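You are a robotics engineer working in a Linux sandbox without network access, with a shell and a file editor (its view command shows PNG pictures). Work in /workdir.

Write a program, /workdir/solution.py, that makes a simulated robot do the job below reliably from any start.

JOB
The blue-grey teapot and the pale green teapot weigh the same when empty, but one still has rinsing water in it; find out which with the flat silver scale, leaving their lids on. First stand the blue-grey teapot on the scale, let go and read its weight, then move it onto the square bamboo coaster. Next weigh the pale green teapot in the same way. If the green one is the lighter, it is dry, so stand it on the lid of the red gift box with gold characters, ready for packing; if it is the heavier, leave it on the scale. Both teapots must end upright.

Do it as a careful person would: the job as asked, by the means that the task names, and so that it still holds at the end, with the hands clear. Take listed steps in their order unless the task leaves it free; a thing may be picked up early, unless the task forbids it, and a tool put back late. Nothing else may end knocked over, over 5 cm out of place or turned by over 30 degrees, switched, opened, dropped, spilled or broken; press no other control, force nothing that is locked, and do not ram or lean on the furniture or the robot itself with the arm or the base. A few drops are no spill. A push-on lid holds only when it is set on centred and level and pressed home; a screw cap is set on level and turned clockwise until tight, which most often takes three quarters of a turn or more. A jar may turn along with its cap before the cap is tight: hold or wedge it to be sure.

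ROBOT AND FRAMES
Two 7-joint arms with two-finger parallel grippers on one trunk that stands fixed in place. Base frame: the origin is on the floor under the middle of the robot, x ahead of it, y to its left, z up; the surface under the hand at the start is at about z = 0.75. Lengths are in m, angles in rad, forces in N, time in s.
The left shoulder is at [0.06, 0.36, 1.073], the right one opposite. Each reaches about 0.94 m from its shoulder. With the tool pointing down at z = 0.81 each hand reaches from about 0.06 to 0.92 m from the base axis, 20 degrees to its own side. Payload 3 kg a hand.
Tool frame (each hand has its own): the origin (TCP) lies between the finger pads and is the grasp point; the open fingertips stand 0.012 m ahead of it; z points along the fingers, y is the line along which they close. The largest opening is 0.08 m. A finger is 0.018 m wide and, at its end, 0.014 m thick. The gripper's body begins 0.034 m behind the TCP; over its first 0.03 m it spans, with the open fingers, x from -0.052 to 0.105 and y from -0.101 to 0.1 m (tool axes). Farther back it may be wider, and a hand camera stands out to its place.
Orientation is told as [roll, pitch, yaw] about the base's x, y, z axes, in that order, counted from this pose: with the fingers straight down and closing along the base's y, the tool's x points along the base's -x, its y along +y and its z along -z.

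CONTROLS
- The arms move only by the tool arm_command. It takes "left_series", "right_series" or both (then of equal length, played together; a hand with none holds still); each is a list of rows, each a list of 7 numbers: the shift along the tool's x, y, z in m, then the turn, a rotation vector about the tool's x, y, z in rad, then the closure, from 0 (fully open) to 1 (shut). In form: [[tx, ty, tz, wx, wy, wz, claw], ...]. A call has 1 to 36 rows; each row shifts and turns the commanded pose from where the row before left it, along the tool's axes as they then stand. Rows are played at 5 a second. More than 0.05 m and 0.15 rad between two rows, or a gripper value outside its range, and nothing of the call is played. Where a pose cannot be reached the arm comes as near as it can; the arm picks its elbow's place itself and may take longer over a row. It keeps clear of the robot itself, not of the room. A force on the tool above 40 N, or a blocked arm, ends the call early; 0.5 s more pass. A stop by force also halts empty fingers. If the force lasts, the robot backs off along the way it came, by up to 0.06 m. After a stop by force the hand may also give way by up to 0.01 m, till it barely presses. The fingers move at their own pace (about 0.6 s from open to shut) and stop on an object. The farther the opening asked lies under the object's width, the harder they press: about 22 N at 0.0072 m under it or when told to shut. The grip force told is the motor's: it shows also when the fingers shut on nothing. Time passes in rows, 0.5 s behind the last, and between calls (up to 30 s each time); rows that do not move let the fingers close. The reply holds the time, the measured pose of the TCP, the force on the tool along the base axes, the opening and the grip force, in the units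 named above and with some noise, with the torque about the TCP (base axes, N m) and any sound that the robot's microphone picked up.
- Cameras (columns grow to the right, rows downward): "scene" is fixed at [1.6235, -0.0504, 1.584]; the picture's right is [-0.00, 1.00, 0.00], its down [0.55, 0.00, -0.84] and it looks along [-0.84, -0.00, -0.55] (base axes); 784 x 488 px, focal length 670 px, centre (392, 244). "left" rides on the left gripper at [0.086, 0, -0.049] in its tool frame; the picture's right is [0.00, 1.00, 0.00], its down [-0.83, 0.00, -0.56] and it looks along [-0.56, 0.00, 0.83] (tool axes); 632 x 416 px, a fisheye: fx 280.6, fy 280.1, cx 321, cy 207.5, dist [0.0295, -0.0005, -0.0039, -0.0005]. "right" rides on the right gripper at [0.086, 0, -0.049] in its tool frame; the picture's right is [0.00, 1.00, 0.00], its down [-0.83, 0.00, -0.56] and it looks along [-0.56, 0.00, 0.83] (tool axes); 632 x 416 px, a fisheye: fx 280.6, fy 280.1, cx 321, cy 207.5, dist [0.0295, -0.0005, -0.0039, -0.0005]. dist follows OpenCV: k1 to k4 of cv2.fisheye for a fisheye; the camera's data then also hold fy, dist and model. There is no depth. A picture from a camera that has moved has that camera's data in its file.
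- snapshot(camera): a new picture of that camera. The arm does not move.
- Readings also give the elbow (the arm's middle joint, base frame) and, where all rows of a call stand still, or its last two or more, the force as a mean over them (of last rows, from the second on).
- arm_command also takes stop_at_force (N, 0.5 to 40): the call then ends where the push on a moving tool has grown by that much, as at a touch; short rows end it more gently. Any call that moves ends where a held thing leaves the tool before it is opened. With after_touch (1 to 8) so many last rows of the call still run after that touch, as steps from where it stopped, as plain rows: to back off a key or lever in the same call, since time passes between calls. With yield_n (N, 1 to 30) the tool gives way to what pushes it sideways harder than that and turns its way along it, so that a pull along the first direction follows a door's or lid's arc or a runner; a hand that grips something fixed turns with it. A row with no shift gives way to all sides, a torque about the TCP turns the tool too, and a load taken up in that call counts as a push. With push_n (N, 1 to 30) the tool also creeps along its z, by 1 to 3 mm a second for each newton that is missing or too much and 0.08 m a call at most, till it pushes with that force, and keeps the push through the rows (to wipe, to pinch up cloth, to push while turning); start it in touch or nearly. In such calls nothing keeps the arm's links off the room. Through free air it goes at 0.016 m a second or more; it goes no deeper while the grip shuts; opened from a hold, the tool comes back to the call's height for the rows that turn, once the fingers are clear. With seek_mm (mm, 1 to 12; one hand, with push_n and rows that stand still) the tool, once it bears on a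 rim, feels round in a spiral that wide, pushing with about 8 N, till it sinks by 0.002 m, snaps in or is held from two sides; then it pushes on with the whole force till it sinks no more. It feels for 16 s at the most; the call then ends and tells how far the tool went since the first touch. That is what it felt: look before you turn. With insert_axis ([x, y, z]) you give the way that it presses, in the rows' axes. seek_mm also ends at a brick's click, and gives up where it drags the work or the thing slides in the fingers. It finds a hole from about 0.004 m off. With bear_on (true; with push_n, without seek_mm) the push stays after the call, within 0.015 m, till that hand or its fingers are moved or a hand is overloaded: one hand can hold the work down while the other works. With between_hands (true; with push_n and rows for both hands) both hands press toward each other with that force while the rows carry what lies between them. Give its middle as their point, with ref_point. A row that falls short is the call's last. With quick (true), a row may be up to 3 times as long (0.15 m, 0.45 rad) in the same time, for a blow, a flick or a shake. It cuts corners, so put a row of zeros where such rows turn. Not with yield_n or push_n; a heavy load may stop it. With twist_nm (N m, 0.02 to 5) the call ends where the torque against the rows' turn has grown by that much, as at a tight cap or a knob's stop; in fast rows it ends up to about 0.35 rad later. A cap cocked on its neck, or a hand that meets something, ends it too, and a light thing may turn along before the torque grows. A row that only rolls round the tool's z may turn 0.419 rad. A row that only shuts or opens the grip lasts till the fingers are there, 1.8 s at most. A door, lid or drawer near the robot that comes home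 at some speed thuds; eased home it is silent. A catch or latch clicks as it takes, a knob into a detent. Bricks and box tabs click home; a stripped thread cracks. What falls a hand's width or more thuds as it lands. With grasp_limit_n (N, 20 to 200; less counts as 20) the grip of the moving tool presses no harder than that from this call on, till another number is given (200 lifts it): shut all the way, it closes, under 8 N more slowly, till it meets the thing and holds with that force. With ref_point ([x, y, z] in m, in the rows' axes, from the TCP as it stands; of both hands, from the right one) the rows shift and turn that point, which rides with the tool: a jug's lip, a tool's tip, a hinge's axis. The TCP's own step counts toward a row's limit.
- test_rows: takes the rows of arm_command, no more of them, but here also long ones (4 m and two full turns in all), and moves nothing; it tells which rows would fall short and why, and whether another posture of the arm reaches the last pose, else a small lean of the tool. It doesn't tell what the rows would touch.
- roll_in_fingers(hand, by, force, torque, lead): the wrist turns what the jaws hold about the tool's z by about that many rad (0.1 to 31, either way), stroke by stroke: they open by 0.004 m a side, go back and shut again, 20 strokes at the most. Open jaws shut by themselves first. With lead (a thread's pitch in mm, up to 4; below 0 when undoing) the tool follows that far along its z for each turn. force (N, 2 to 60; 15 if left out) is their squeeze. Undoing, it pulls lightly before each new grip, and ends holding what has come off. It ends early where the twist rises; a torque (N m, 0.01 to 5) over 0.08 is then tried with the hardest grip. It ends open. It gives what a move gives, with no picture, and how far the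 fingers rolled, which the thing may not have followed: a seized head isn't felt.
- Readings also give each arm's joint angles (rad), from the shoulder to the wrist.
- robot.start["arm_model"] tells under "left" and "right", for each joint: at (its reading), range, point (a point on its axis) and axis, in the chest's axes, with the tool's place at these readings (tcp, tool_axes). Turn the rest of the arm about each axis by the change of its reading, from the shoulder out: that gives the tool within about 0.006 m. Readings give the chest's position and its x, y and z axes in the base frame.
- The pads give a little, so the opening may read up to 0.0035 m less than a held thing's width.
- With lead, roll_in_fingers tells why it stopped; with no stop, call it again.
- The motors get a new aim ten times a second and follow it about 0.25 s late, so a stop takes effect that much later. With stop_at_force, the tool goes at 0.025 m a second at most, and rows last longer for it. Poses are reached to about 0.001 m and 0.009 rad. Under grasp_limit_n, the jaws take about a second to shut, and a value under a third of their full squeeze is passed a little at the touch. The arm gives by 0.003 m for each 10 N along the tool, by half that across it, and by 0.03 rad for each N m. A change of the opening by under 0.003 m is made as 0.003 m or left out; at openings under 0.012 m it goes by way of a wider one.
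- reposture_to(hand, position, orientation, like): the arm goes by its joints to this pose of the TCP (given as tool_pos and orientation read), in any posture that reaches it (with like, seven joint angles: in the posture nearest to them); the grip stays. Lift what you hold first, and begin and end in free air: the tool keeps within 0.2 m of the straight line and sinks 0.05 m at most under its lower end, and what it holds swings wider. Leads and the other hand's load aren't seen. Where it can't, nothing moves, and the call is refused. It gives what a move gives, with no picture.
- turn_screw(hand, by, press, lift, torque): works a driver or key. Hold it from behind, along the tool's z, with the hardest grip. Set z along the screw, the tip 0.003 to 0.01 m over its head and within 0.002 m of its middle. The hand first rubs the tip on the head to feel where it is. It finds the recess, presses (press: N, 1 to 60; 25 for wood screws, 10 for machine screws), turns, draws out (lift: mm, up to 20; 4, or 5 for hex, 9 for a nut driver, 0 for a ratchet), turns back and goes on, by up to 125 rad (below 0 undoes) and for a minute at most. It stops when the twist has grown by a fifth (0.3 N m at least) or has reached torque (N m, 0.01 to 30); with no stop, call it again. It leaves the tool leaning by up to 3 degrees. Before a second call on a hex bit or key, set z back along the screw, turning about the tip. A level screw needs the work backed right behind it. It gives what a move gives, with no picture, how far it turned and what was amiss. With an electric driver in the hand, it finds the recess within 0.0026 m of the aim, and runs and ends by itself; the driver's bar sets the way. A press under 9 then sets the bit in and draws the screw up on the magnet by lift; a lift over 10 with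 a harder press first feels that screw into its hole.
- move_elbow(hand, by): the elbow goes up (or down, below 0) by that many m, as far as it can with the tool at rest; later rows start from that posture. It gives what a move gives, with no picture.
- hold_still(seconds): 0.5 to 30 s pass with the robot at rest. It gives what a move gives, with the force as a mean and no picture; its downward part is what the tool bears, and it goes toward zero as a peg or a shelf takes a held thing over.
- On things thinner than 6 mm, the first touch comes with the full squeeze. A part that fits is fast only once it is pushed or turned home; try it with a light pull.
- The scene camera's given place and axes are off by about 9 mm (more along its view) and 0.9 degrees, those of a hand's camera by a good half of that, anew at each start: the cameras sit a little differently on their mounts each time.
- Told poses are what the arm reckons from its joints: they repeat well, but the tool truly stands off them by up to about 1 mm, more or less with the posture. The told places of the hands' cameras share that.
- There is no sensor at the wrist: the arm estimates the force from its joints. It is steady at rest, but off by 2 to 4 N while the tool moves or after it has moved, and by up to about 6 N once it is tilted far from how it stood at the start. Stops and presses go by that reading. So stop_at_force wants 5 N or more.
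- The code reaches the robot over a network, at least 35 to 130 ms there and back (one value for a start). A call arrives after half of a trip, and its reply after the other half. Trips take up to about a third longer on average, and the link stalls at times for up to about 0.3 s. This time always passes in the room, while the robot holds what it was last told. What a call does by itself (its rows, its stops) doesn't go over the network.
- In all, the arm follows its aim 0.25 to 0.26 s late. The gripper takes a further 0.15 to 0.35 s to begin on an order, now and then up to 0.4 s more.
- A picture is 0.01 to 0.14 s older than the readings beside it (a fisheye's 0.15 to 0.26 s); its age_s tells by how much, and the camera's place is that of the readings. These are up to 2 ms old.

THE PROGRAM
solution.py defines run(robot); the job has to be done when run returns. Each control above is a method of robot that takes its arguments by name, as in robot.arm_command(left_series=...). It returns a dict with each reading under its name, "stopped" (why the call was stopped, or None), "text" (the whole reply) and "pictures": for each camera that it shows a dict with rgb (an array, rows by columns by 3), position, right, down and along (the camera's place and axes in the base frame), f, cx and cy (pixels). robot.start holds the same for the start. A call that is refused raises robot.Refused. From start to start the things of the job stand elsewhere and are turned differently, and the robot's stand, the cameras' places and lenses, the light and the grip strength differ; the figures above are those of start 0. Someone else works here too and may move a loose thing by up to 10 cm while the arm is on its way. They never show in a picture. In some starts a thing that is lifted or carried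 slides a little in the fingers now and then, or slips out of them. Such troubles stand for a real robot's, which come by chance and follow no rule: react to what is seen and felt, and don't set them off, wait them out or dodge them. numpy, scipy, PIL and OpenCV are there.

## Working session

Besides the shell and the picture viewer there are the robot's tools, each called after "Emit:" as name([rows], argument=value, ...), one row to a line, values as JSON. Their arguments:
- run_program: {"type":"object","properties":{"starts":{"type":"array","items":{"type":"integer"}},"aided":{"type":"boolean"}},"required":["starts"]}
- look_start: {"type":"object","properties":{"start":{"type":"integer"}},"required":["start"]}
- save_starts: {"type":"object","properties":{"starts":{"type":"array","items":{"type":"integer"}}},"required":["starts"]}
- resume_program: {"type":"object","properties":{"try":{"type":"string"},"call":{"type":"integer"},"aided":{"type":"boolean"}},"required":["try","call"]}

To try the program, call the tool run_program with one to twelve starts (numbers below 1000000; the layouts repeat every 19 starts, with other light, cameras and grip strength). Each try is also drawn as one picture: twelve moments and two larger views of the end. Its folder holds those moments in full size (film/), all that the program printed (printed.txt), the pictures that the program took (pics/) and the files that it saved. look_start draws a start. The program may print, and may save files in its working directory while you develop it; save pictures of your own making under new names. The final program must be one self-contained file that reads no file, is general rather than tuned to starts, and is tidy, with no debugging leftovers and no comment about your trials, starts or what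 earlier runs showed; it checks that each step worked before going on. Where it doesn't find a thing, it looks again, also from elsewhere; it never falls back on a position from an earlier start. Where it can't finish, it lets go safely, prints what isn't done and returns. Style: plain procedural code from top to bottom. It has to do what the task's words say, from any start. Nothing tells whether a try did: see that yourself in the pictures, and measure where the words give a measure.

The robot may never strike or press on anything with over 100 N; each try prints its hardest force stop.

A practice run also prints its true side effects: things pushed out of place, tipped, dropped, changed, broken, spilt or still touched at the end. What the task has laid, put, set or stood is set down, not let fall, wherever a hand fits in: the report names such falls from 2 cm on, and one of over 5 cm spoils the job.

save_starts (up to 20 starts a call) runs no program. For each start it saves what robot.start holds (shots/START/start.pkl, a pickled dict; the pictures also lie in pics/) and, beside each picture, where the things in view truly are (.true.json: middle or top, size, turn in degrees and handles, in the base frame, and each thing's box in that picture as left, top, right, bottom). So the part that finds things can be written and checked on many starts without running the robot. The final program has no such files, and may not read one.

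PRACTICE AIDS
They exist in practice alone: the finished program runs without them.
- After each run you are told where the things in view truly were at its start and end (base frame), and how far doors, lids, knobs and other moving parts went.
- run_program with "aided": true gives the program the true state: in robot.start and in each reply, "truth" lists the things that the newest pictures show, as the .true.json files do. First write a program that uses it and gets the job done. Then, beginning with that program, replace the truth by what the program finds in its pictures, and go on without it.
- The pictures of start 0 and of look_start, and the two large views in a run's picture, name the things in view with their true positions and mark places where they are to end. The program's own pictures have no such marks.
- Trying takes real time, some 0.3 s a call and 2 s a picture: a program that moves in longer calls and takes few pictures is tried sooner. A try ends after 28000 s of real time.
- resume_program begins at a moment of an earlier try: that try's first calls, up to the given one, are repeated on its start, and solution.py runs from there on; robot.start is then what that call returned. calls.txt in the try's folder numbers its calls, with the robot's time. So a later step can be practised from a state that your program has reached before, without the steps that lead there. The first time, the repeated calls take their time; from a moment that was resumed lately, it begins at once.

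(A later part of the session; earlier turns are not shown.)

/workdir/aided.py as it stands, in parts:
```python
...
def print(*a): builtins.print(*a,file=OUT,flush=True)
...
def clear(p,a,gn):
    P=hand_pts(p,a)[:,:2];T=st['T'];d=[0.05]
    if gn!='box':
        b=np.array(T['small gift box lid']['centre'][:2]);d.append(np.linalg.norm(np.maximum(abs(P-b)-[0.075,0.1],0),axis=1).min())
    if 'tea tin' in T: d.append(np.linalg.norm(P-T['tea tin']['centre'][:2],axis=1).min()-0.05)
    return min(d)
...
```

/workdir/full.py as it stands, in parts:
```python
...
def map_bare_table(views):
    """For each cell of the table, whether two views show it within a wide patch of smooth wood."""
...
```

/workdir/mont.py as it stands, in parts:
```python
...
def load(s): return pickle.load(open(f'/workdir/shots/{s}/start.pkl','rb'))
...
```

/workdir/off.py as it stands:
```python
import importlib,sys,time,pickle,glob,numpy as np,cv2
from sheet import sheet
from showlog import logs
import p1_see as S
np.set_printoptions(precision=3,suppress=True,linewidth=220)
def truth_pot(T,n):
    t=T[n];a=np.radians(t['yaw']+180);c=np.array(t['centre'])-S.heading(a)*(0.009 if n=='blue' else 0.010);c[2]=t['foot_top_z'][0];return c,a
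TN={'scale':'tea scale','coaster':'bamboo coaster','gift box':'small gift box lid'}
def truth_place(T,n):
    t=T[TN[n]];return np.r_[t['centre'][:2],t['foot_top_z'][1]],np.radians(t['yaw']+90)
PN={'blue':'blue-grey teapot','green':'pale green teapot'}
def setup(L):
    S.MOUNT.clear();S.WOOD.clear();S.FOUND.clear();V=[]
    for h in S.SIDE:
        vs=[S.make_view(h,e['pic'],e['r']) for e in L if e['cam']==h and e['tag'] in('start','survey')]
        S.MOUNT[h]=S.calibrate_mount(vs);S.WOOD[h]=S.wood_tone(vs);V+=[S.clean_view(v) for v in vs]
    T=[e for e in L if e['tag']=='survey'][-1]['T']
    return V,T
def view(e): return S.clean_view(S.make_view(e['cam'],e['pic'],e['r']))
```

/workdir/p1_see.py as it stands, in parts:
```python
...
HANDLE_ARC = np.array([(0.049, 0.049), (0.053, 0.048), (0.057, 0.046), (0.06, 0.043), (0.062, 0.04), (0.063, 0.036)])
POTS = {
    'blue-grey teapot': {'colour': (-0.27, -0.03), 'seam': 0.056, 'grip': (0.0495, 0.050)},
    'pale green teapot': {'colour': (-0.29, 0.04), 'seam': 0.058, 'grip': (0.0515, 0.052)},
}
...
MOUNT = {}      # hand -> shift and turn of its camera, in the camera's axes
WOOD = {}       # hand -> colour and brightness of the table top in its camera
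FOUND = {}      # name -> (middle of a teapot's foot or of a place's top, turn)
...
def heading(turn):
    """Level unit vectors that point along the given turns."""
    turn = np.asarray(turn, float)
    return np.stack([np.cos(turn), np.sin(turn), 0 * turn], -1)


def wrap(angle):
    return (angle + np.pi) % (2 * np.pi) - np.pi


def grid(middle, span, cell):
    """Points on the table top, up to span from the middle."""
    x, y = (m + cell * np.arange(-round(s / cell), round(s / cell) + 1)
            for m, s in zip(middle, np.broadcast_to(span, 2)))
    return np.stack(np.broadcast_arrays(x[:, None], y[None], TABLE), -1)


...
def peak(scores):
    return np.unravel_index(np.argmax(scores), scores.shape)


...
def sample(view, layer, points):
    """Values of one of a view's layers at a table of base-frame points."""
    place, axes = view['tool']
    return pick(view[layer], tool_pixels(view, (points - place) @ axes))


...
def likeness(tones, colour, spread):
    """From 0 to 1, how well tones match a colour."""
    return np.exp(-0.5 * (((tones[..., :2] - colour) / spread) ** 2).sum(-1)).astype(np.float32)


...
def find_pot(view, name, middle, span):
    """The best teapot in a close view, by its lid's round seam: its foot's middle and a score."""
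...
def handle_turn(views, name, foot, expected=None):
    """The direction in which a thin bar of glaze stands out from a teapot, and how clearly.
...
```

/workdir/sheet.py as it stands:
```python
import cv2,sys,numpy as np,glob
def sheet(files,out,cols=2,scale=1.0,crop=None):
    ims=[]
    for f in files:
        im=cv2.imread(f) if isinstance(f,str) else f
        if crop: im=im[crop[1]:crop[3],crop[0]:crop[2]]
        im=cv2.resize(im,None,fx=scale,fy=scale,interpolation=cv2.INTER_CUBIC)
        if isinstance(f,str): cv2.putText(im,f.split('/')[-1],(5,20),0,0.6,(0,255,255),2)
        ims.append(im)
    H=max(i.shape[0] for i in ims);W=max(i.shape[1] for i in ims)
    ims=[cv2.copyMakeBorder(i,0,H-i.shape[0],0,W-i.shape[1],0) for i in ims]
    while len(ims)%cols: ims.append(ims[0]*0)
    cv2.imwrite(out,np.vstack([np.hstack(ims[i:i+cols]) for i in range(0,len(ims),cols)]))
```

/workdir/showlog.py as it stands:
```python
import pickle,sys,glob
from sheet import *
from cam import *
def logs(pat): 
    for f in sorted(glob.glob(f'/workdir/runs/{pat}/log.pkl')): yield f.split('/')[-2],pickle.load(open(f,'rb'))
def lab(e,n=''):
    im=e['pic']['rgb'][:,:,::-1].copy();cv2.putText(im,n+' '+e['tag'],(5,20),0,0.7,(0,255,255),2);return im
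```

```bash
cd /workdir && python summ.py '015_start52' 015_start38 015_start49; sed -n '/put_pot (blue-grey teapot coaster/,$p' runs/015_start52/out.txt | grep -v 'handle_turn\|find_pot (view:left blue-grey teapot .* 0.005' | cut -c1-170 | head -110
```

```text
015_start38 s100 c53 b68 P82 
  plan[l t0.00 L0.861 scale] g69 w0.0094 s94 tilt0 P86 s99 s98 =199 s95 =199 P86 
  plan[l t0.00 L0.937 coaster] g74 w0.0094 SLIP@111.4 tilt0 P65 
  plan[l t0.00 L0.937 coaster] g60 w0.0094 c55 tilt3 P66 c14 P73 
  plan[r t0.00 L0.937 scale] g52 w0.0091 SLIP@192.7 tilt0 P32 
  plan[r t0.10 L0.937 scale] g33 w0.0091 s91 tilt0 P42 s84 s82 =159 s77 =159 P42 
  plan[r t0.00 L0.944 gift box] P41 
  plan[r t0.00 L0.944 gift box] g39 w0.0092 b55 tilt1 P42 b67 cpu25
015_start49 s102 c66 b67 P85 
  plan[l t0.00 L0.861 scale] g69 w0.0094 s94 tilt4 P53 s100 s113 =199 s97 =199 P53 
  plan[l t0.00 L0.861 coaster] g39 w0.0094 c56 tilt0 P49 c16 P69 
  plan[r t0.00 L0.937 scale] g52 w0.0094 SLIP@162.9 tilt0 P30 
  plan[r t0.07 L0.937 scale] g26 w0.0094 s93 tilt0 P30 s86 s77 =159 s80 =159 P34 
  plan[r t0.00 L0.944 gift box] P32 
  plan[r t0.00 L0.944 gift box] g31 w0.0094 b60 tilt5 P29 b68 cpu24
015_start52 s99 c68 b69 P83 
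  plan[l t0.00 L0.861 scale] g69 w0.0092 s78 tilt1 P86 s82 s83 =199 s79 =199 P86 
  plan[l t0.00 L0.861 coaster] g70 w0.0092 SLIP@115.7 tilt0 P52 
  plan[r t0.00 L0.861 coaster] P47 
  plan[r t0.00 L0.861 coaster] g52 w0.0092 SLIP@152.6 tilt0 P51 
  plan[l t0.00 L0.861 coaster] P60 
  plan[l t0.00 L0.937 coaster] g43 w0.0092 SLIP@190.7 tilt0 P68 
  plan[l t0.00 L0.861 coaster] g47 w0.0 MISS P49 
  plan[l t0.00 L0.937 coaster] g54 w0.0092 SLIP@246.1 tilt0 P12 P15 P16 P11 P13 cpu22
  94.5 > put_pot (blue-grey teapot coaster)
  98.3       true blue [0.666 0.22 ] 0.768 turn -3.142 tilt 0 handle in tool 
  98.3    find_pot (view:left blue-grey teapot [0.6674 0.2204 0.768 ] 0.130) -> ([0.6674 0.2204 0.768 ] 0.865)
  98.3    plan_carry (blue-grey teapot coaster) -> (left [0.6179 0.2195 0.818  3.159  0.    ] 0.861 [0.3868 0.3092 0.807  2.3562 0.    ] coaster)
  98.3 > take_handle (left blue-grey teapot [0.6179 0.2195 0.818  3.159  0.    ])
 101.9       true blue [0.666 0.22 ] 0.768 turn -3.142 tilt 0 handle in tool 
 108.9    move left [0.6177 0.2193 0.83  ] at [0.6177, 0.2191, 0.8299] w 0.0281 F [0.8, 1.1, -1.7]  
 111.3    move left [0.6177 0.2193 0.818 ] at [0.6167, 0.2188, 0.8178] w 0.0281 F [0.5, 1.0, -1.6]  
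 113.2    opening 0.0 0.0092 32.8 [0.6176, 0.2187, 0.8177]
 113.2       true blue [0.666  0.2192] 0.768 turn -3.124 tilt 0 handle in tool [16. -0. 16.]
 113.2    take_handle  -> True
 113.2 > carry (left blue-grey teapot 0.861 [0.3868 0.3092 0.807  2.3562 0.    ] coaster)
 115.7    move left [0.6176 0.2187 0.8607] at [0.6176, 0.2193, 0.8557] w 0.0 F [0.1, 1.6, -2.1] stopped in row 10 (left hand): the held thing left the tool; the comma 
 115.7       true blue [0.653  0.2193] 0.768 turn -3.107 tilt 0 handle in tool [29. -2. 54.]
 118.4    carry  -> None
 120.3    move left [0.6175 0.2193 0.89  ] at [0.6175, 0.2192, 0.89] w 0.0 F [0.4, 0.9, -1.5]  
 120.3       true blue [0.653  0.2193] 0.768 turn -3.107 tilt 0 handle in tool [29. -2. 88.]
 122.5    opening 0.08 0.0799 0.0 [0.6175, 0.2191, 0.89]
 122.5       true blue [0.653  0.2193] 0.768 turn -3.107 tilt 0 handle in tool [29. -2. 88.]
 125.6       true blue [0.653  0.2193] 0.768 turn -3.107 tilt 0 handle in tool 
 125.6    find_pot (view:left blue-grey teapot [0.667  0.2205 0.768 ] 0.130) -> ([0.653  0.2195 0.768 ] 0.521)
 125.6    plan_carry (blue-grey teapot coaster) -> (right [0.6036 0.2169 0.818  3.194  0.    ] 0.861 [0.4366 0.3216 0.807  1.309  0.    ] coaster)
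 135.9       true blue [0.653  0.2193] 0.768 turn -3.107 tilt 0 handle in tool 
 135.9    find_pot (view:right blue-grey teapot [0.653  0.2195 0.768 ] 0.130) -> ([0.6525 0.2195 0.768 ] 0.466)
 135.9    plan_carry (blue-grey teapot coaster) -> (right [0.6031 0.2169 0.818  3.194  0.    ] 0.861 [0.4366 0.3216 0.807  1.309  0.    ] coaster)
 135.9 > take_handle (right blue-grey teapot [0.6031 0.2169 0.818  3.194  0.    ])
 139.3       true blue [0.653  0.2193] 0.768 turn -3.107 tilt 0 handle in tool 
 139.3    find_pot (view:right blue-grey teapot [0.6525 0.2195 0.768 ] 0.005) -> ([0.651  0.2205 0.768 ] 0.518)
 146.3    move right [0.6023 0.2174 0.83  ] at [0.6032, 0.2182, 0.8302] w 0.0283 F [1.0, 0.7, 0.4]  
 148.8    move right [0.6023 0.2174 0.818 ] at [0.6019, 0.2175, 0.8186] w 0.0283 F [0.6, -0.4, -0.1]  
 150.6    opening 0.0 0.0092 33.2 [0.602, 0.2173, 0.8187]
 150.6       true blue [0.653  0.2195] 0.768 turn -3.089 tilt 0 handle in tool [13. -1. 17.]
 150.6    take_handle  -> True
 150.6 > carry (right blue-grey teapot 0.861 [0.4366 0.3216 0.807  1.309  0.    ] coaster)
 152.6    move right [0.602  0.2173 0.8617] at [0.6024, 0.2168, 0.8453] w 0.0 F [2.1, -0.1, 0.0] stopped in row 8 (right hand): the held thing left the tool; the comma 
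 152.6       true blue [0.646  0.2185] 0.768 turn -3.089 tilt 0 handle in tool [21. -1. 43.]
 155.4    carry  -> None
 157.2    move right [0.6024 0.2169 0.89  ] at [0.6025, 0.2167, 0.8903] w 0.0 F [2.4, 0.7, -0.3]  
 157.2       true blue [0.646  0.2185] 0.768 turn -3.089 tilt 0 handle in tool [21. -1. 88.]
 159.4    opening 0.08 0.0799 0.0 [0.6025, 0.2167, 0.8901]
 159.4       true blue [0.646  0.2185] 0.768 turn -3.089 tilt 0 handle in tool [21. -1. 88.]
 162.3       true blue [0.646  0.2185] 0.768 turn -3.089 tilt 0 handle in tool 
 162.3    find_pot (view:right blue-grey teapot [0.6518 0.2194 0.768 ] 0.130) -> ([0.6458 0.2189 0.768 ] 0.508)
 162.3    plan_carry (blue-grey teapot coaster) -> (left [0.5965 0.2155 0.818  3.2114 0.    ] 0.861 [0.3951 0.2318 0.807  4.1888 0.    ] coaster)
 172.7       true blue [0.646  0.2185] 0.768 turn -3.089 tilt 0 handle in tool 
 172.7    find_pot (view:left blue-grey teapot [0.6458 0.2189 0.768 ] 0.130) -> ([0.6468 0.2194 0.768 ] 0.595)
 172.7    plan_carry (blue-grey teapot coaster) -> (left [0.5975 0.216  0.818  3.2114 0.    ] 0.937 [0.3809 0.2985 0.807  2.618  0.    ] coaster)
 172.7 > take_handle (left blue-grey teapot [0.5975 0.216  0.818  3.2114 0.    ])
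 176.4       true blue [0.646  0.2185] 0.768 turn -3.089 tilt 0 handle in tool 
 183.4    move left [0.5975 0.216  0.83  ] at [0.5975, 0.2162, 0.8297] w 0.0284 F [1.2, 0.5, -0.8]  
 185.9    move left [0.5975 0.216  0.818 ] at [0.5974, 0.2163, 0.8176] w 0.0284 F [0.0, 1.4, -0.5]  
 187.7    opening 0.0 0.0092 32.8 [0.5976, 0.2163, 0.8176]
 187.7       true blue [0.646  0.2195] 0.768 turn -3.089 tilt 0 handle in tool [16. -0. 16.]
 187.7    take_handle  -> True
 187.7 > carry (left blue-grey teapot 0.937 [0.3809 0.2985 0.807  2.618  0.    ] coaster)
 190.7    move left [0.5976 0.2163 0.9366] at [0.5981, 0.2157, 0.8687] w 0.0 F [1.1, 1.7, -2.1] stopped in row 12 (left hand): the held thing left the tool; the comma 
 190.7       true blue [0.616  0.2156] 0.768 turn -3.072 tilt 0 handle in tool [46. -2. 67.]
 193.4    carry  -> None
 195.1    move left [0.598  0.2157 0.89  ] at [0.5977, 0.2158, 0.8902] w 0.0 F [1.0, -0.2, -1.9]  
 195.1       true blue [0.616  0.2156] 0.768 turn -3.072 tilt 0 handle in tool [46. -1. 88.]
 197.2    opening 0.08 0.0797 0.0 [0.5978, 0.2158, 0.8902]
 197.2       true blue [0.616  0.2156] 0.768 turn -3.072 tilt 0 handle in tool [46. -1. 88.]
 200.3       true blue [0.616  0.2156] 0.768 turn -3.072 tilt 0 handle in tool 
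 200.3    find_pot (view:left blue-grey teapot [0.6474 0.2192 0.768 ] 0.130) -> ([0.6174 0.2162 0.768 ] 0.679)
 200.3    plan_carry (blue-grey teapot coaster) -> (left [0.5789 0.185  0.818  3.8223 0.    ] 0.861 [0.4218 0.3237 0.807  1.5708 0.    ] coaster)
 200.3 > take_handle (left blue-grey teapot [0.5789 0.185  0.818  3.8223 0.    ])
 204.6       true blue [0.616  0.2156] 0.768 turn -3.072 tilt 0 handle in tool 
 211.4    move left [0.5784 0.1858 0.83  ] at [0.5785, 0.1858, 0.8318] w 0.0277 F [-1.2, 1.2, 3.0]  
 214.1    move left [0.5784 0.1858 0.818 ] at [0.5784, 0.1859, 0.8169] w 0.0275 F [0.7, 1.6, -0.4]  
 215.9    opening 0.0 0.0 25.7 [0.5784, 0.1859, 0.8169]
 215.9       true blue [0.638  0.2173] 0.768 turn -3.107 tilt 0 handle in tool [-15.  26.  15.]
 218.1    opening 0.028 0.0281 0.0 [0.5784, 0.1859, 0.817]
 218.1       true blue [0.638  0.2173] 0.768 turn -3.107 tilt 0 handle in tool [-15.  26.  15.]
 218.1    take_handle  -> False
 225.5       true blue [0.638  0.2173] 0.768 turn -3.107 tilt 0 handle in tool 
 225.5    find_pot (view:left blue-grey teapot [0.6174 0.2162 0.768 ] 0.130) -> ([0.6374 0.2187 0.768 ] 0.490)
 225.5    plan_carry (blue-grey teapot coaster) -> (left [0.5879 0.2161 0.818  3.194  0.    ] 0.937 [0.3809 0.2985 0.807  2.618  0.    ] coaster)
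 225.5 > take_handle (left blue-grey teapot [0.5879 0.2161 0.818  3.194  0.    ])
 229.8       true blue [0.638  0.2173] 0.768 turn -3.107 tilt 0 handle in tool 
 237.1    move left [0.5877 0.2158 0.83  ] at [0.5875, 0.2159, 0.8299] w 0.0283 F [0.7, 0.6, -1.3]  
 239.5    move left [0.5877 0.2158 0.818 ] at [0.5876, 0.2158, 0.8177] w 0.0283 F [1.1, 1.2, -1.7]  
 241.4    opening 0.0 0.0092 33.0 [0.5876, 0.2157, 0.8177]
 241.4       true blue [0.638  0.2175] 0.768 turn -3.089 tilt 0 handle in tool [14.  0. 16.]
 241.4    take_handle  -> True
 241.4 > carry (left blue-grey teapot 0.937 [0.3809 0.2985 0.807  2.618  0.    ] coaster)
 246.1    move left [0.5876 0.2157 0.9367] at [0.5875, 0.2152, 0.911] w 0.0 F [0.9, 0.6, -2.6] stopped in row 21 (left hand): the held thing left the tool; the comma 
 248.9    carry  -> None
 250.9    opening 0.08 0.0799 0.0 [0.5875, 0.2151, 0.911]
 254.0    find_pot (view:left blue-grey teapot [0.6368 0.218  0.768 ] 0.130) -> ([0.6708 0.1965 0.768 ] 0.122)
 258.4    find_pot (view:left blue-grey teapot [0.6368 0.218  0.768 ] 0.130) -> ([0.6753 0.1875 0.768 ] 0.148)
 284.4    likely_pots ((view:left view:left view:left view:right view:right view:right) blue-grey teapot) -> (([0.435  0.3125 0.75  ] 4.800) ([0.81 0.31 0.75] 1.676) ([0.
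 293.5       true blue [0.4342 0.313 ] 0.743 turn -1.484 tilt 170 handle in tool 
 293.5    find_pot (view:left blue-grey teapot [0.435  0.3125 0.75  ] 0.130) -> ([0.436  0.3155 0.75  ] 0.161)
 301.5    find_pot (view:left blue-grey teapot [0.81 0.31 0.75] 0.130) -> ([0.835 0.22  0.75 ] 0.111)
 307.9    find_pot (view:left blue-grey teapot [0.8275 0.1975 0.75  ] 0.130) -> ([0.708  0.1825 0.768 ] 0.130)
 312.4 cpu 22.82328678
```

View /workdir/runs/015_start52/film.png

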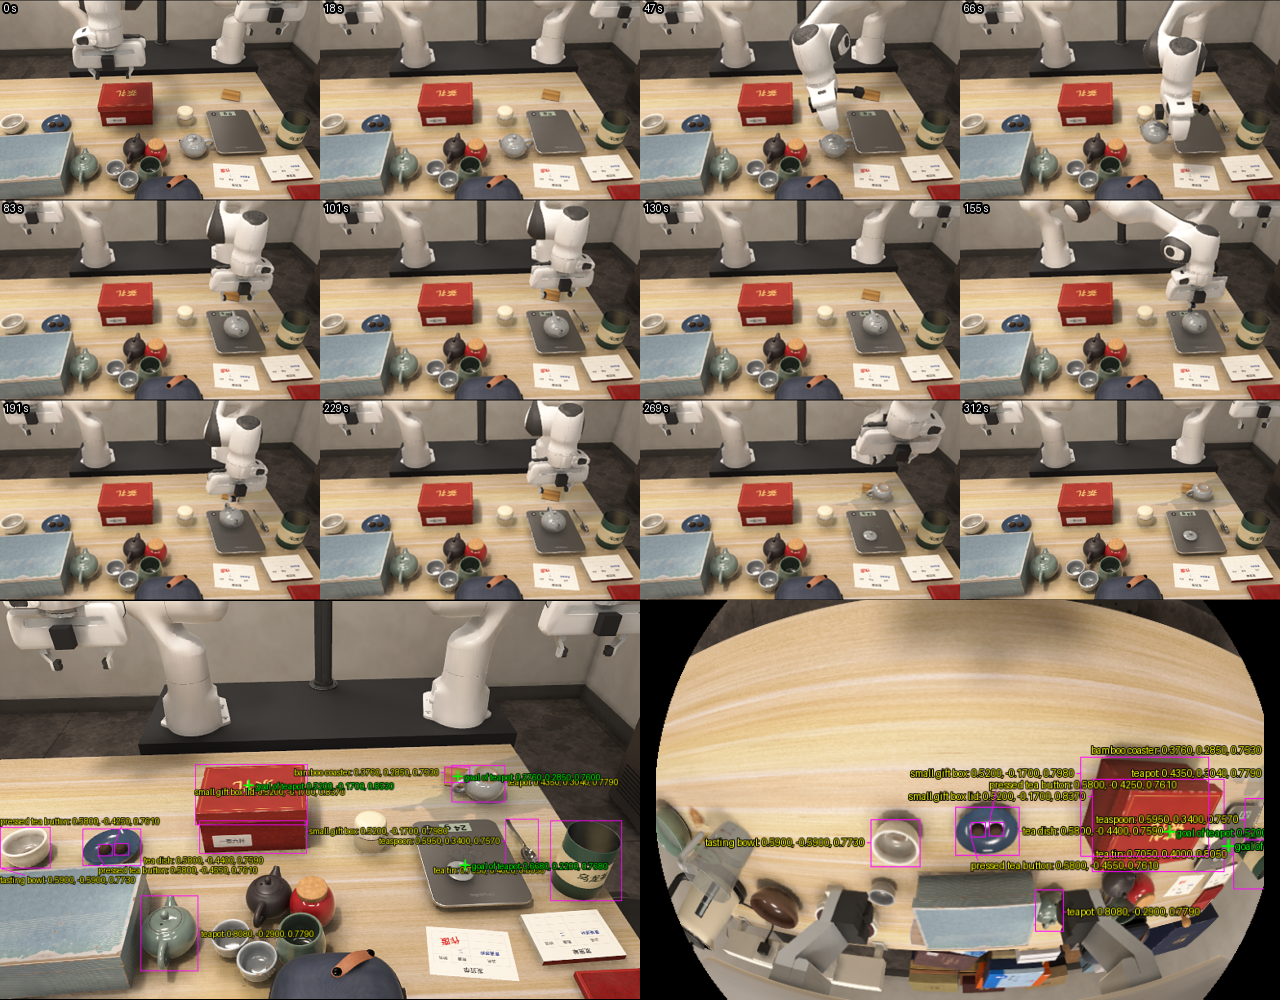

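```bash
cd /workdir; grep -B3 -A1 'left the tool' runs/01[345]*/out.txt | grep 'opening\|left the tool\|true' | cut -c6-150; grep -l 'left the tool' runs/0*/*.txt; python - <<'E'
from off import *
import full as F
for n,L in logs('015_start52'):
    V,T=setup(L[:6]); bare=S.map_bare_table(V)
    ims=[cv2.cvtColor(cv2.resize(bare*255,None,fx=2.4,fy=2.4,interpolation=0),cv2.COLOR_GRAY2BGR)]
    e=[e for e in L if e['tag']=='look_at' and abs(e['r']['clock']-200.3)<1][0]
    ims.append(e['pic']['rgb'][:,:,::-1].copy())
    sheet(ims,'v/a.png',2)
E
```

```text
013_start20/out.txt- 116.9       true blue [0.666 0.22 ] 0.768 turn -3.142 tilt 0 handle in tool [16.  0. 16.]
013_start20/out.txt: 119.1    move left [0.6171 0.2198 0.9372] at [0.6176, 0.2202, 0.8489] w 0.0 F [-0.2, 0.6, 0.8] stopped in row 8 (left hand):
013_start20/out.txt- 119.1       true blue [0.652  0.2167] 0.768 turn 3.107 tilt 0 handle in tool [30. -1. 47.]
015_start38/out.txt- 109.5       true blue [0.666  0.2192] 0.768 turn -3.124 tilt 0 handle in tool [16.  0. 17.]
015_start38/out.txt: 111.4    move left [0.6183 0.2178 0.9375] at [0.6182, 0.218, 0.845] w 0.0 F [-0.1, 0.3, 0.5] stopped in row 7 (left hand): t
015_start38/out.txt- 111.4       true blue [0.66  0.219] 0.768 turn -3.142 tilt 0 handle in tool [22.  1. 43.]
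015_start38/out.txt- 190.0       true green [ 0.798  -0.2903] 0.75 turn 0.035 tilt 0 handle in tool [16. -1. 17.]
015_start38/out.txt: 192.7    move right [ 0.8498 -0.29    0.9375] at [0.8506, -0.2895, 0.846] w 0.0 F [0.1, -0.6, -0.9] stopped in row 11 (right
015_start38/out.txt- 192.7       true green [ 0.821  -0.2885] 0.75 turn 0.052 tilt 0 handle in tool [38. -2. 61.]
015_start49/out.txt- 160.3       true green [ 0.798  -0.2905] 0.75 turn 0.052 tilt 0 handle in tool [16.  0. 17.]
015_start49/out.txt: 162.9    move right [ 0.8504 -0.2865  0.9368] at [0.8508, -0.2873, 0.8432] w 0.0 F [0.2, 0.9, -1.5] stopped in row 11 (right
015_start49/out.txt- 162.9       true green [ 0.814  -0.2895] 0.75 turn 0.052 tilt 0 handle in tool [31. -0. 58.]
015_start52/out.txt- 113.2       true blue [0.666  0.2192] 0.768 turn -3.124 tilt 0 handle in tool [16. -0. 16.]
015_start52/out.txt: 115.7    move left [0.6176 0.2187 0.8607] at [0.6176, 0.2193, 0.8557] w 0.0 F [0.1, 1.6, -2.1] stopped in row 10 (left hand)
015_start52/out.txt- 115.7       true blue [0.653  0.2193] 0.768 turn -3.107 tilt 0 handle in tool [29. -2. 54.]
015_start52/out.txt- 150.6       true blue [0.653  0.2195] 0.768 turn -3.089 tilt 0 handle in tool [13. -1. 17.]
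015_start52/out.txt: 152.6    move right [0.602  0.2173 0.8617] at [0.6024, 0.2168, 0.8453] w 0.0 F [2.1, -0.1, 0.0] stopped in row 8 (right hand
015_start52/out.txt- 152.6       true blue [0.646  0.2185] 0.768 turn -3.089 tilt 0 handle in tool [21. -1. 43.]
015_start52/out.txt- 187.7       true blue [0.646  0.2195] 0.768 turn -3.089 tilt 0 handle in tool [16. -0. 16.]
015_start52/out.txt: 190.7    move left [0.5976 0.2163 0.9366] at [0.5981, 0.2157, 0.8687] w 0.0 F [1.1, 1.7, -2.1] stopped in row 12 (left hand)
015_start52/out.txt- 190.7       true blue [0.616  0.2156] 0.768 turn -3.072 tilt 0 handle in tool [46. -2. 67.]
015_start52/out.txt- 241.4       true blue [0.638  0.2175] 0.768 turn -3.089 tilt 0 handle in tool [14.  0. 16.]
015_start52/out.txt: 246.1    move left [0.5876 0.2157 0.9367] at [0.5875, 0.2152, 0.911] w 0.0 F [0.9, 0.6, -2.6] stopped in row 21 (left hand):
runs/006_start0/printed.txt
runs/007_start13/out.txt
runs/007_start29/out.txt
runs/007_start3/out.txt
runs/008_start29/printed.txt
runs/013_start20/out.txt
runs/015_start38/out.txt
runs/015_start49/out.txt
runs/015_start52/out.txt
```

View /workdir/v/a.png

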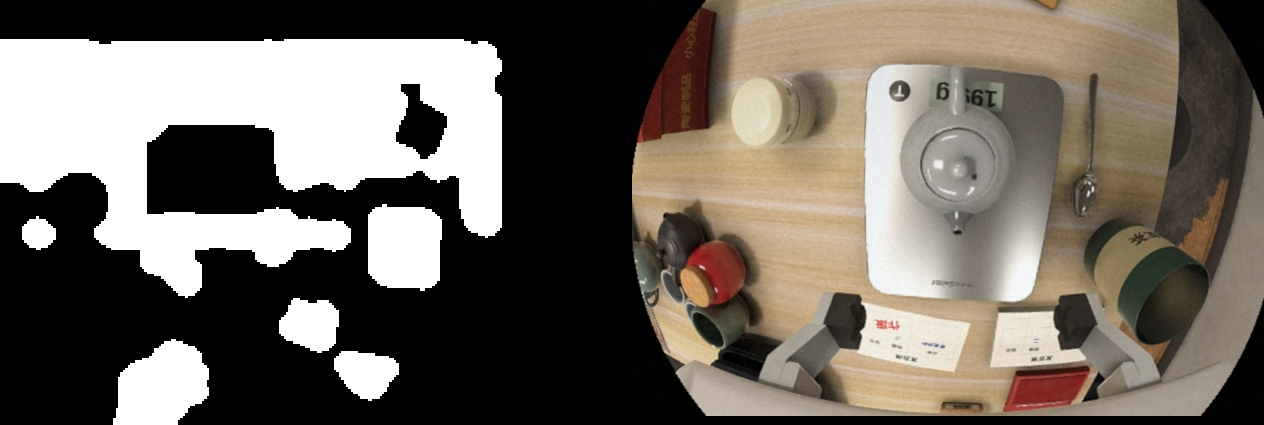

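```bash
cd /workdir && cat > cache.py <<'E'
# build per-run calibrations once
from off import *
import os
def runs(pat='01[3-9]*'):
    for n,L in logs(pat):
        f=f'runs/{n}/cal.pkl'
        if not os.path.exists(f):
            V,T=setup(L[:6]);pickle.dump((dict(S.MOUNT),dict(S.WOOD)),open(f,'wb'))
        M,W=pickle.load(open(f,'rb'));S.MOUNT.update(M);S.WOOD.update(W);S.FOUND.clear()
        yield n,L
E
cat > evh.py <<'E'
from cache import *
D=[]
for n,L in runs():
    for i,e in enumerate(L):
        if e['tag'] not in('look_at','take_handle'): continue
        v=view(e)
        for k in PN:
            if k not in e['T'] or e['T'][k]['tilt']>5: continue
            c,a=truth_pot(e['T'],k)
            q=(c+[0,0,.056]-v['position']);d=np.linalg.norm(q)
            if d>.2 or q@v['along']/d<.9: continue
            S.FOUND.clear();S.FOUND.update({p:x for p,x in e['FOUND'].items() if p in S.PLACES})
            f,sc=S.find_pot(v,PN[k],c,.01)
            if sc<.15: continue
            D.append((n,i,e['tag'],k,f,c,a,sc,dict(S.MOUNT),dict(S.WOOD),{x:v[x] for x in v if x not in('rgb',)}))
pickle.dump(D,open('/tmp/hd.pkl','wb'));print(len(D))
E
python evh.py; cat > evh2.py <<'E'
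from off import *
D=pickle.load(open('/tmp/hd.pkl','rb'))
R={}
for n,i,tag,k,f,c,a,sc,M,W,v in D:
    S.MOUNT.update(M)
    t,s=S.handle_turn([v],PN[k],f)
    er=np.degrees(S.wrap(t-a));R.setdefault((tag,k,round(f[2],2)),[]).append((er,s))
    if abs(er)>4: print(n,i,tag,k,round(er),round(s,3))
for k,r in sorted(R.items()):
    r=np.array(r);g=abs(r[:,0])<8;print(k,len(r),'bad',(~g).sum(),'sd %.1f'%r[g,0].std(),'score',np.percentile(r[g,1],[0,10,50]))
E
python evh2.py
```

```text
247
015_start52 38 look_at blue 35 0.253
('look_at', 'blue', np.float64(0.75)) 17 bad 0 sd 0.5 score [0.287 0.299 0.317]
('look_at', 'blue', np.float64(0.76)) 16 bad 0 sd 0.4 score [0.219 0.264 0.334]
('look_at', 'blue', np.float64(0.77)) 44 bad 1 sd 0.6 score [0.096 0.153 0.193]
('look_at', 'green', np.float64(0.75)) 34 bad 0 sd 0.6 score [0.354 0.377 0.415]
('look_at', 'green', np.float64(0.77)) 38 bad 0 sd 0.6 score [0.205 0.22  0.258]
('look_at', 'green', np.float64(0.85)) 16 bad 0 sd 0.5 score [0.648 1.117 1.21 ]
('take_handle', 'blue', np.float64(0.75)) 17 bad 0 sd 0.5 score [0.376 0.377 0.401]
('take_handle', 'blue', np.float64(0.77)) 23 bad 0 sd 0.5 score [0.262 0.271 0.312]
('take_handle', 'green', np.float64(0.75)) 26 bad 0 sd 0.6 score [0.386 0.42  0.453]
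('take_handle', 'green', np.float64(0.77)) 16 bad 0 sd 0.5 score [0.27  0.286 0.325]
```

```bash
cd /workdir && cat > evh3.py <<'E'
from off import *
D=pickle.load(open('/tmp/hd.pkl','rb'))
for kk in PN:
    ims=[];acc=[]
    rs=np.arange(.04,.075,.001);hs=np.arange(.03,.07,.001)
    for n,i,tag,k,f,c,a,sc,M,W,v in D:
        if k!=kk: continue
        S.MOUNT.update(M)
        P=f-rs[:,None,None]*S.heading(a)+hs[None,:,None]*[0,0,1]
        acc.append(S.sample(v,'tone',P)[...,2])
        if tag=='look_at' and len(ims)<60:
            g=S.grid((0,0),.08,.0008)[...,:2]@S.heading([a,a+np.pi/2])+f+[0,0,.05]
            ims.append(np.clip(np.exp(np.nan_to_num(S.sample(v,'tone',g)[...,2]))*150,0,255).astype(np.uint8))
    m=np.nanmean(acc,0);p=S.peak(-m);print(kk,rs[p[0]],hs[p[1]],m[p])
    sheet([cv2.cvtColor(x,cv2.COLOR_GRAY2BGR) for x in ims[::5]],f'v/{kk}.png',6)
cv2.imwrite('v/a.png',np.vstack([cv2.imread('v/blue.png'),cv2.imread('v/green.png')]))
E
python evh3.py
```

```text
blue 0.05100000000000001 0.047000000000000014 -0.7670344
green 0.05400000000000001 0.049000000000000016 -0.61926585
```

View /workdir/v/a.png

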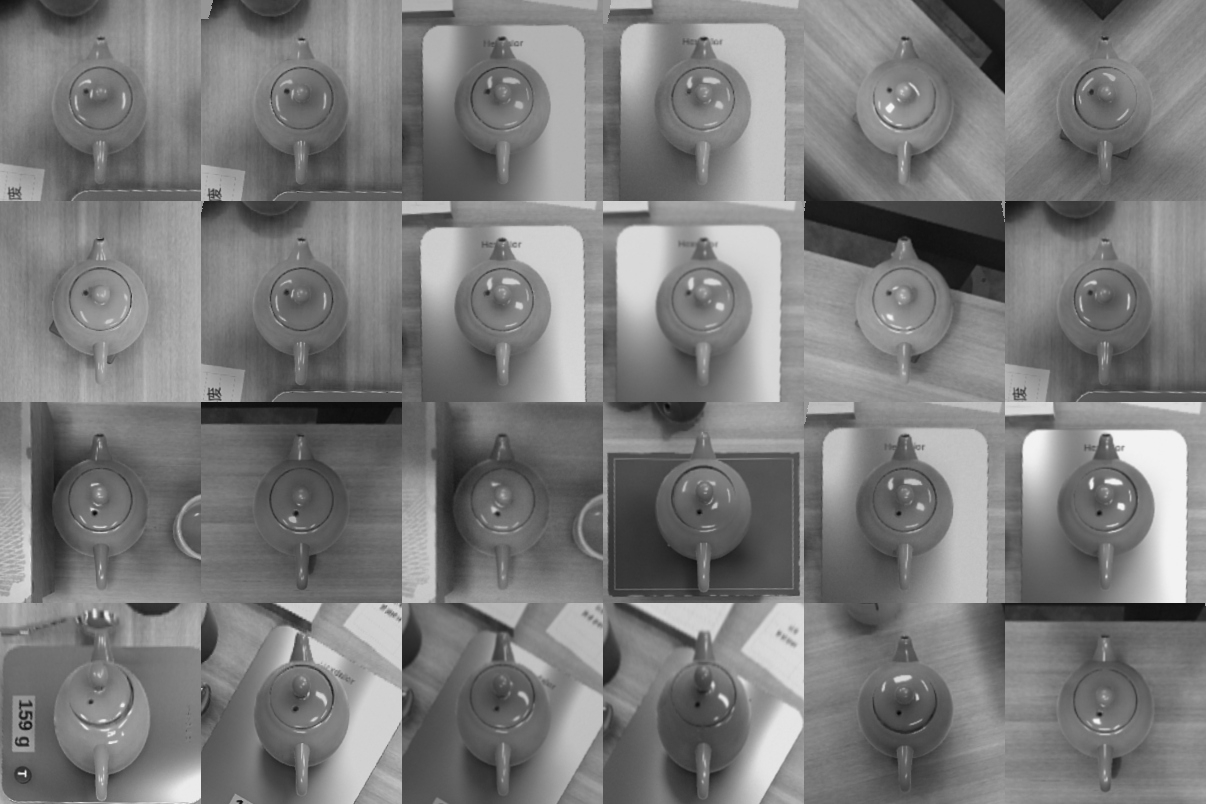

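```bash
cd /workdir && cat > evh4.py <<'E'
from off import *
from p1_see import *
D=pickle.load(open('/tmp/hd.pkl','rb'))
def prof(view,name,foot,mode):
    turns = np.radians(np.arange(360))
    out, across = heading(turns), heading(turns + np.pi / 2)[:, None]
    bar = foot + out[:, None] * HANDLE_ARC[:, :1] + HANDLE_ARC[:, 1:] * [0, 0, 1]
    raw=np.array([sample(view, 'tone', bar + 0.001 * step * across) for step in range(-8, 9)])
    facing = out @ (view['position'] - foot) / np.linalg.norm(view['position'] - foot)
    cap,per,gate=mode
    profile=raw if per else raw.mean(2,keepdims=True)
    middle, flanks = profile[5:-5].mean(0), [profile[:3].mean(0), profile[-3:].mean(0)]
    slopes = np.linalg.norm((profile[2:] - profile[:-2]) * [1, 2, 0.6], axis=-1)
    edges = np.minimum(slopes[2:6].max(0), slopes[-6:-2].max(0))
    edges += 0.7 * np.linalg.norm((middle - flanks) * [1, 2, 0.2], axis=-1).min(0)
    edges=cap*np.tanh(edges/cap)
    s=(edges * likeness(middle, POTS[name]['colour'], (0.15, 0.06))).mean(1)
    if gate:
        body=np.nanmedian(sample(view,'tone',(foot+0.031*out+[0,0,.05])[None])[0,:,2])
        dark=(body-raw[6:-6,...,2]).max((0,2))
        s*=np.exp(-.5*(np.maximum(dark-.15,0)/gate)**2)
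    s=np.nan_to_num(s*(1 + 0.7 * facing))
    return np.mean([np.roll(s, shift) for shift in range(-2, 3)], 0)
if __name__=='__main__':
  for mode in [(9,0,0),(.15,0,0),(.15,1,0),(9,0,.2),(.2,0,.2),(.2,0,.1),(.2,1,.2),(.1,0,.2)]:
    R=[]
    for n,i,tag,k,f,c,a,sc,M,W,v in D:
        MOUNT.update(M);s=prof(v,PN[k],f,mode);d=abs(wrap(np.radians(np.arange(360))-a))
        R.append((s[d<.07].max()/s[d>.25].max(),s[d<.07].max()/s[(d>.25)&(d<2.8)].max(),np.degrees(wrap(np.radians(np.argmax(s*(d<.25)))-a)),s[d<.07].max(),(n,i)==('015_start52',38)))
    R=np.array(R);print(mode,'ratio',np.percentile(R[:,0],[0,1,5,50]),'nospout',np.percentile(R[:,1],[0,1,5,50]),'sd %.2f'%R[:,2].std(),'min %.3f'%R[:,3].min(),'hard',R[R[:,4]>0,0])
E
python evh4.py
```

```text
(9, 0, 0) ratio [0.854 1.458 1.735 3.424] nospout [0.854 1.458 1.765 5.947] sd 0.65 min 0.096 hard [0.854]
(0.15, 0, 0) ratio [1.01  1.118 1.226 2.368] nospout [1.01  1.118 1.226 3.369] sd 0.64 min 0.086 hard [1.01]
(0.15, 1, 0) ratio [1.084 1.31  1.42  2.342] nospout [1.084 1.31  1.42  2.854] sd 0.63 min 0.090 hard [1.084]
(9, 0, 0.2) ratio [0.338 0.468 1.001 3.738] nospout [0.879 1.279 1.887 9.38 ] sd 0.67 min 0.055 hard [2.561]
(0.2, 0, 0.2) ratio [0.337 0.467 0.932 2.939] nospout [0.637 0.927 1.301 5.925] sd 0.67 min 0.033 hard [2.137]
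(0.2, 0, 0.1) ratio [0.002 0.013 0.108 3.048] nospout [0.005 0.034 0.251 6.608] sd 0.79 min 0.000 hard [2.705]
(0.2, 1, 0.2) ratio [0.36  0.487 0.997 2.605] nospout [0.517 0.72  1.332 4.565] sd 0.65 min 0.034 hard [2.192]
(0.1, 0, 0.2) ratio [0.356 0.443 0.834 2.401] nospout [0.507 0.644 0.933 3.807] sd 0.71 min 0.020 hard [1.678]
```

```bash
cd /workdir && sed -i 's/np.maximum(dark-.15,0)\/gate/np.maximum(dark-gate,0)\/.25/; s/for mode in \[.*\]:/for mode in [(9,0,.3),(9,0,.45),(9,0,.6),(9,1,0),(9,1,.45),(.4,0,.45),(.4,1,.45),(.4,1,0)]:/' evh4.py && python evh4.py
```

```text
(9, 0, 0.3) ratio [1.458 1.491 1.841 3.625] nospout [1.474 1.841 2.1   7.828] sd 0.64 min 0.096 hard [1.875]
(9, 0, 0.45) ratio [1.375 1.598 1.86  3.523] nospout [1.375 1.598 1.993 7.722] sd 0.64 min 0.096 hard [1.375]
(9, 0, 0.6) ratio [1.11  1.537 1.817 3.481] nospout [1.11  1.537 1.86  6.53 ] sd 0.64 min 0.096 hard [1.11]
(9, 1, 0) ratio [0.618 1.001 1.73  2.704] nospout [0.618 1.001 2.006 5.06 ] sd 0.65 min 0.105 hard [0.618]
(9, 1, 0.45) ratio [1.166 1.609 1.86  2.885] nospout [1.166 1.997 2.52  5.444] sd 0.63 min 0.105 hard [1.166]
(0.4, 0, 0.45) ratio [1.357 1.467 1.752 3.098] nospout [1.357 1.467 1.752 6.595] sd 0.64 min 0.095 hard [1.357]
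(0.4, 1, 0.45) ratio [1.228 1.679 1.919 2.659] nospout [1.228 1.801 2.175 4.519] sd 0.63 min 0.102 hard [1.228]
(0.4, 1, 0) ratio [0.841 1.387 1.634 2.579] nospout [0.841 1.387 1.757 4.179] sd 0.65 min 0.102 hard [0.841]
```

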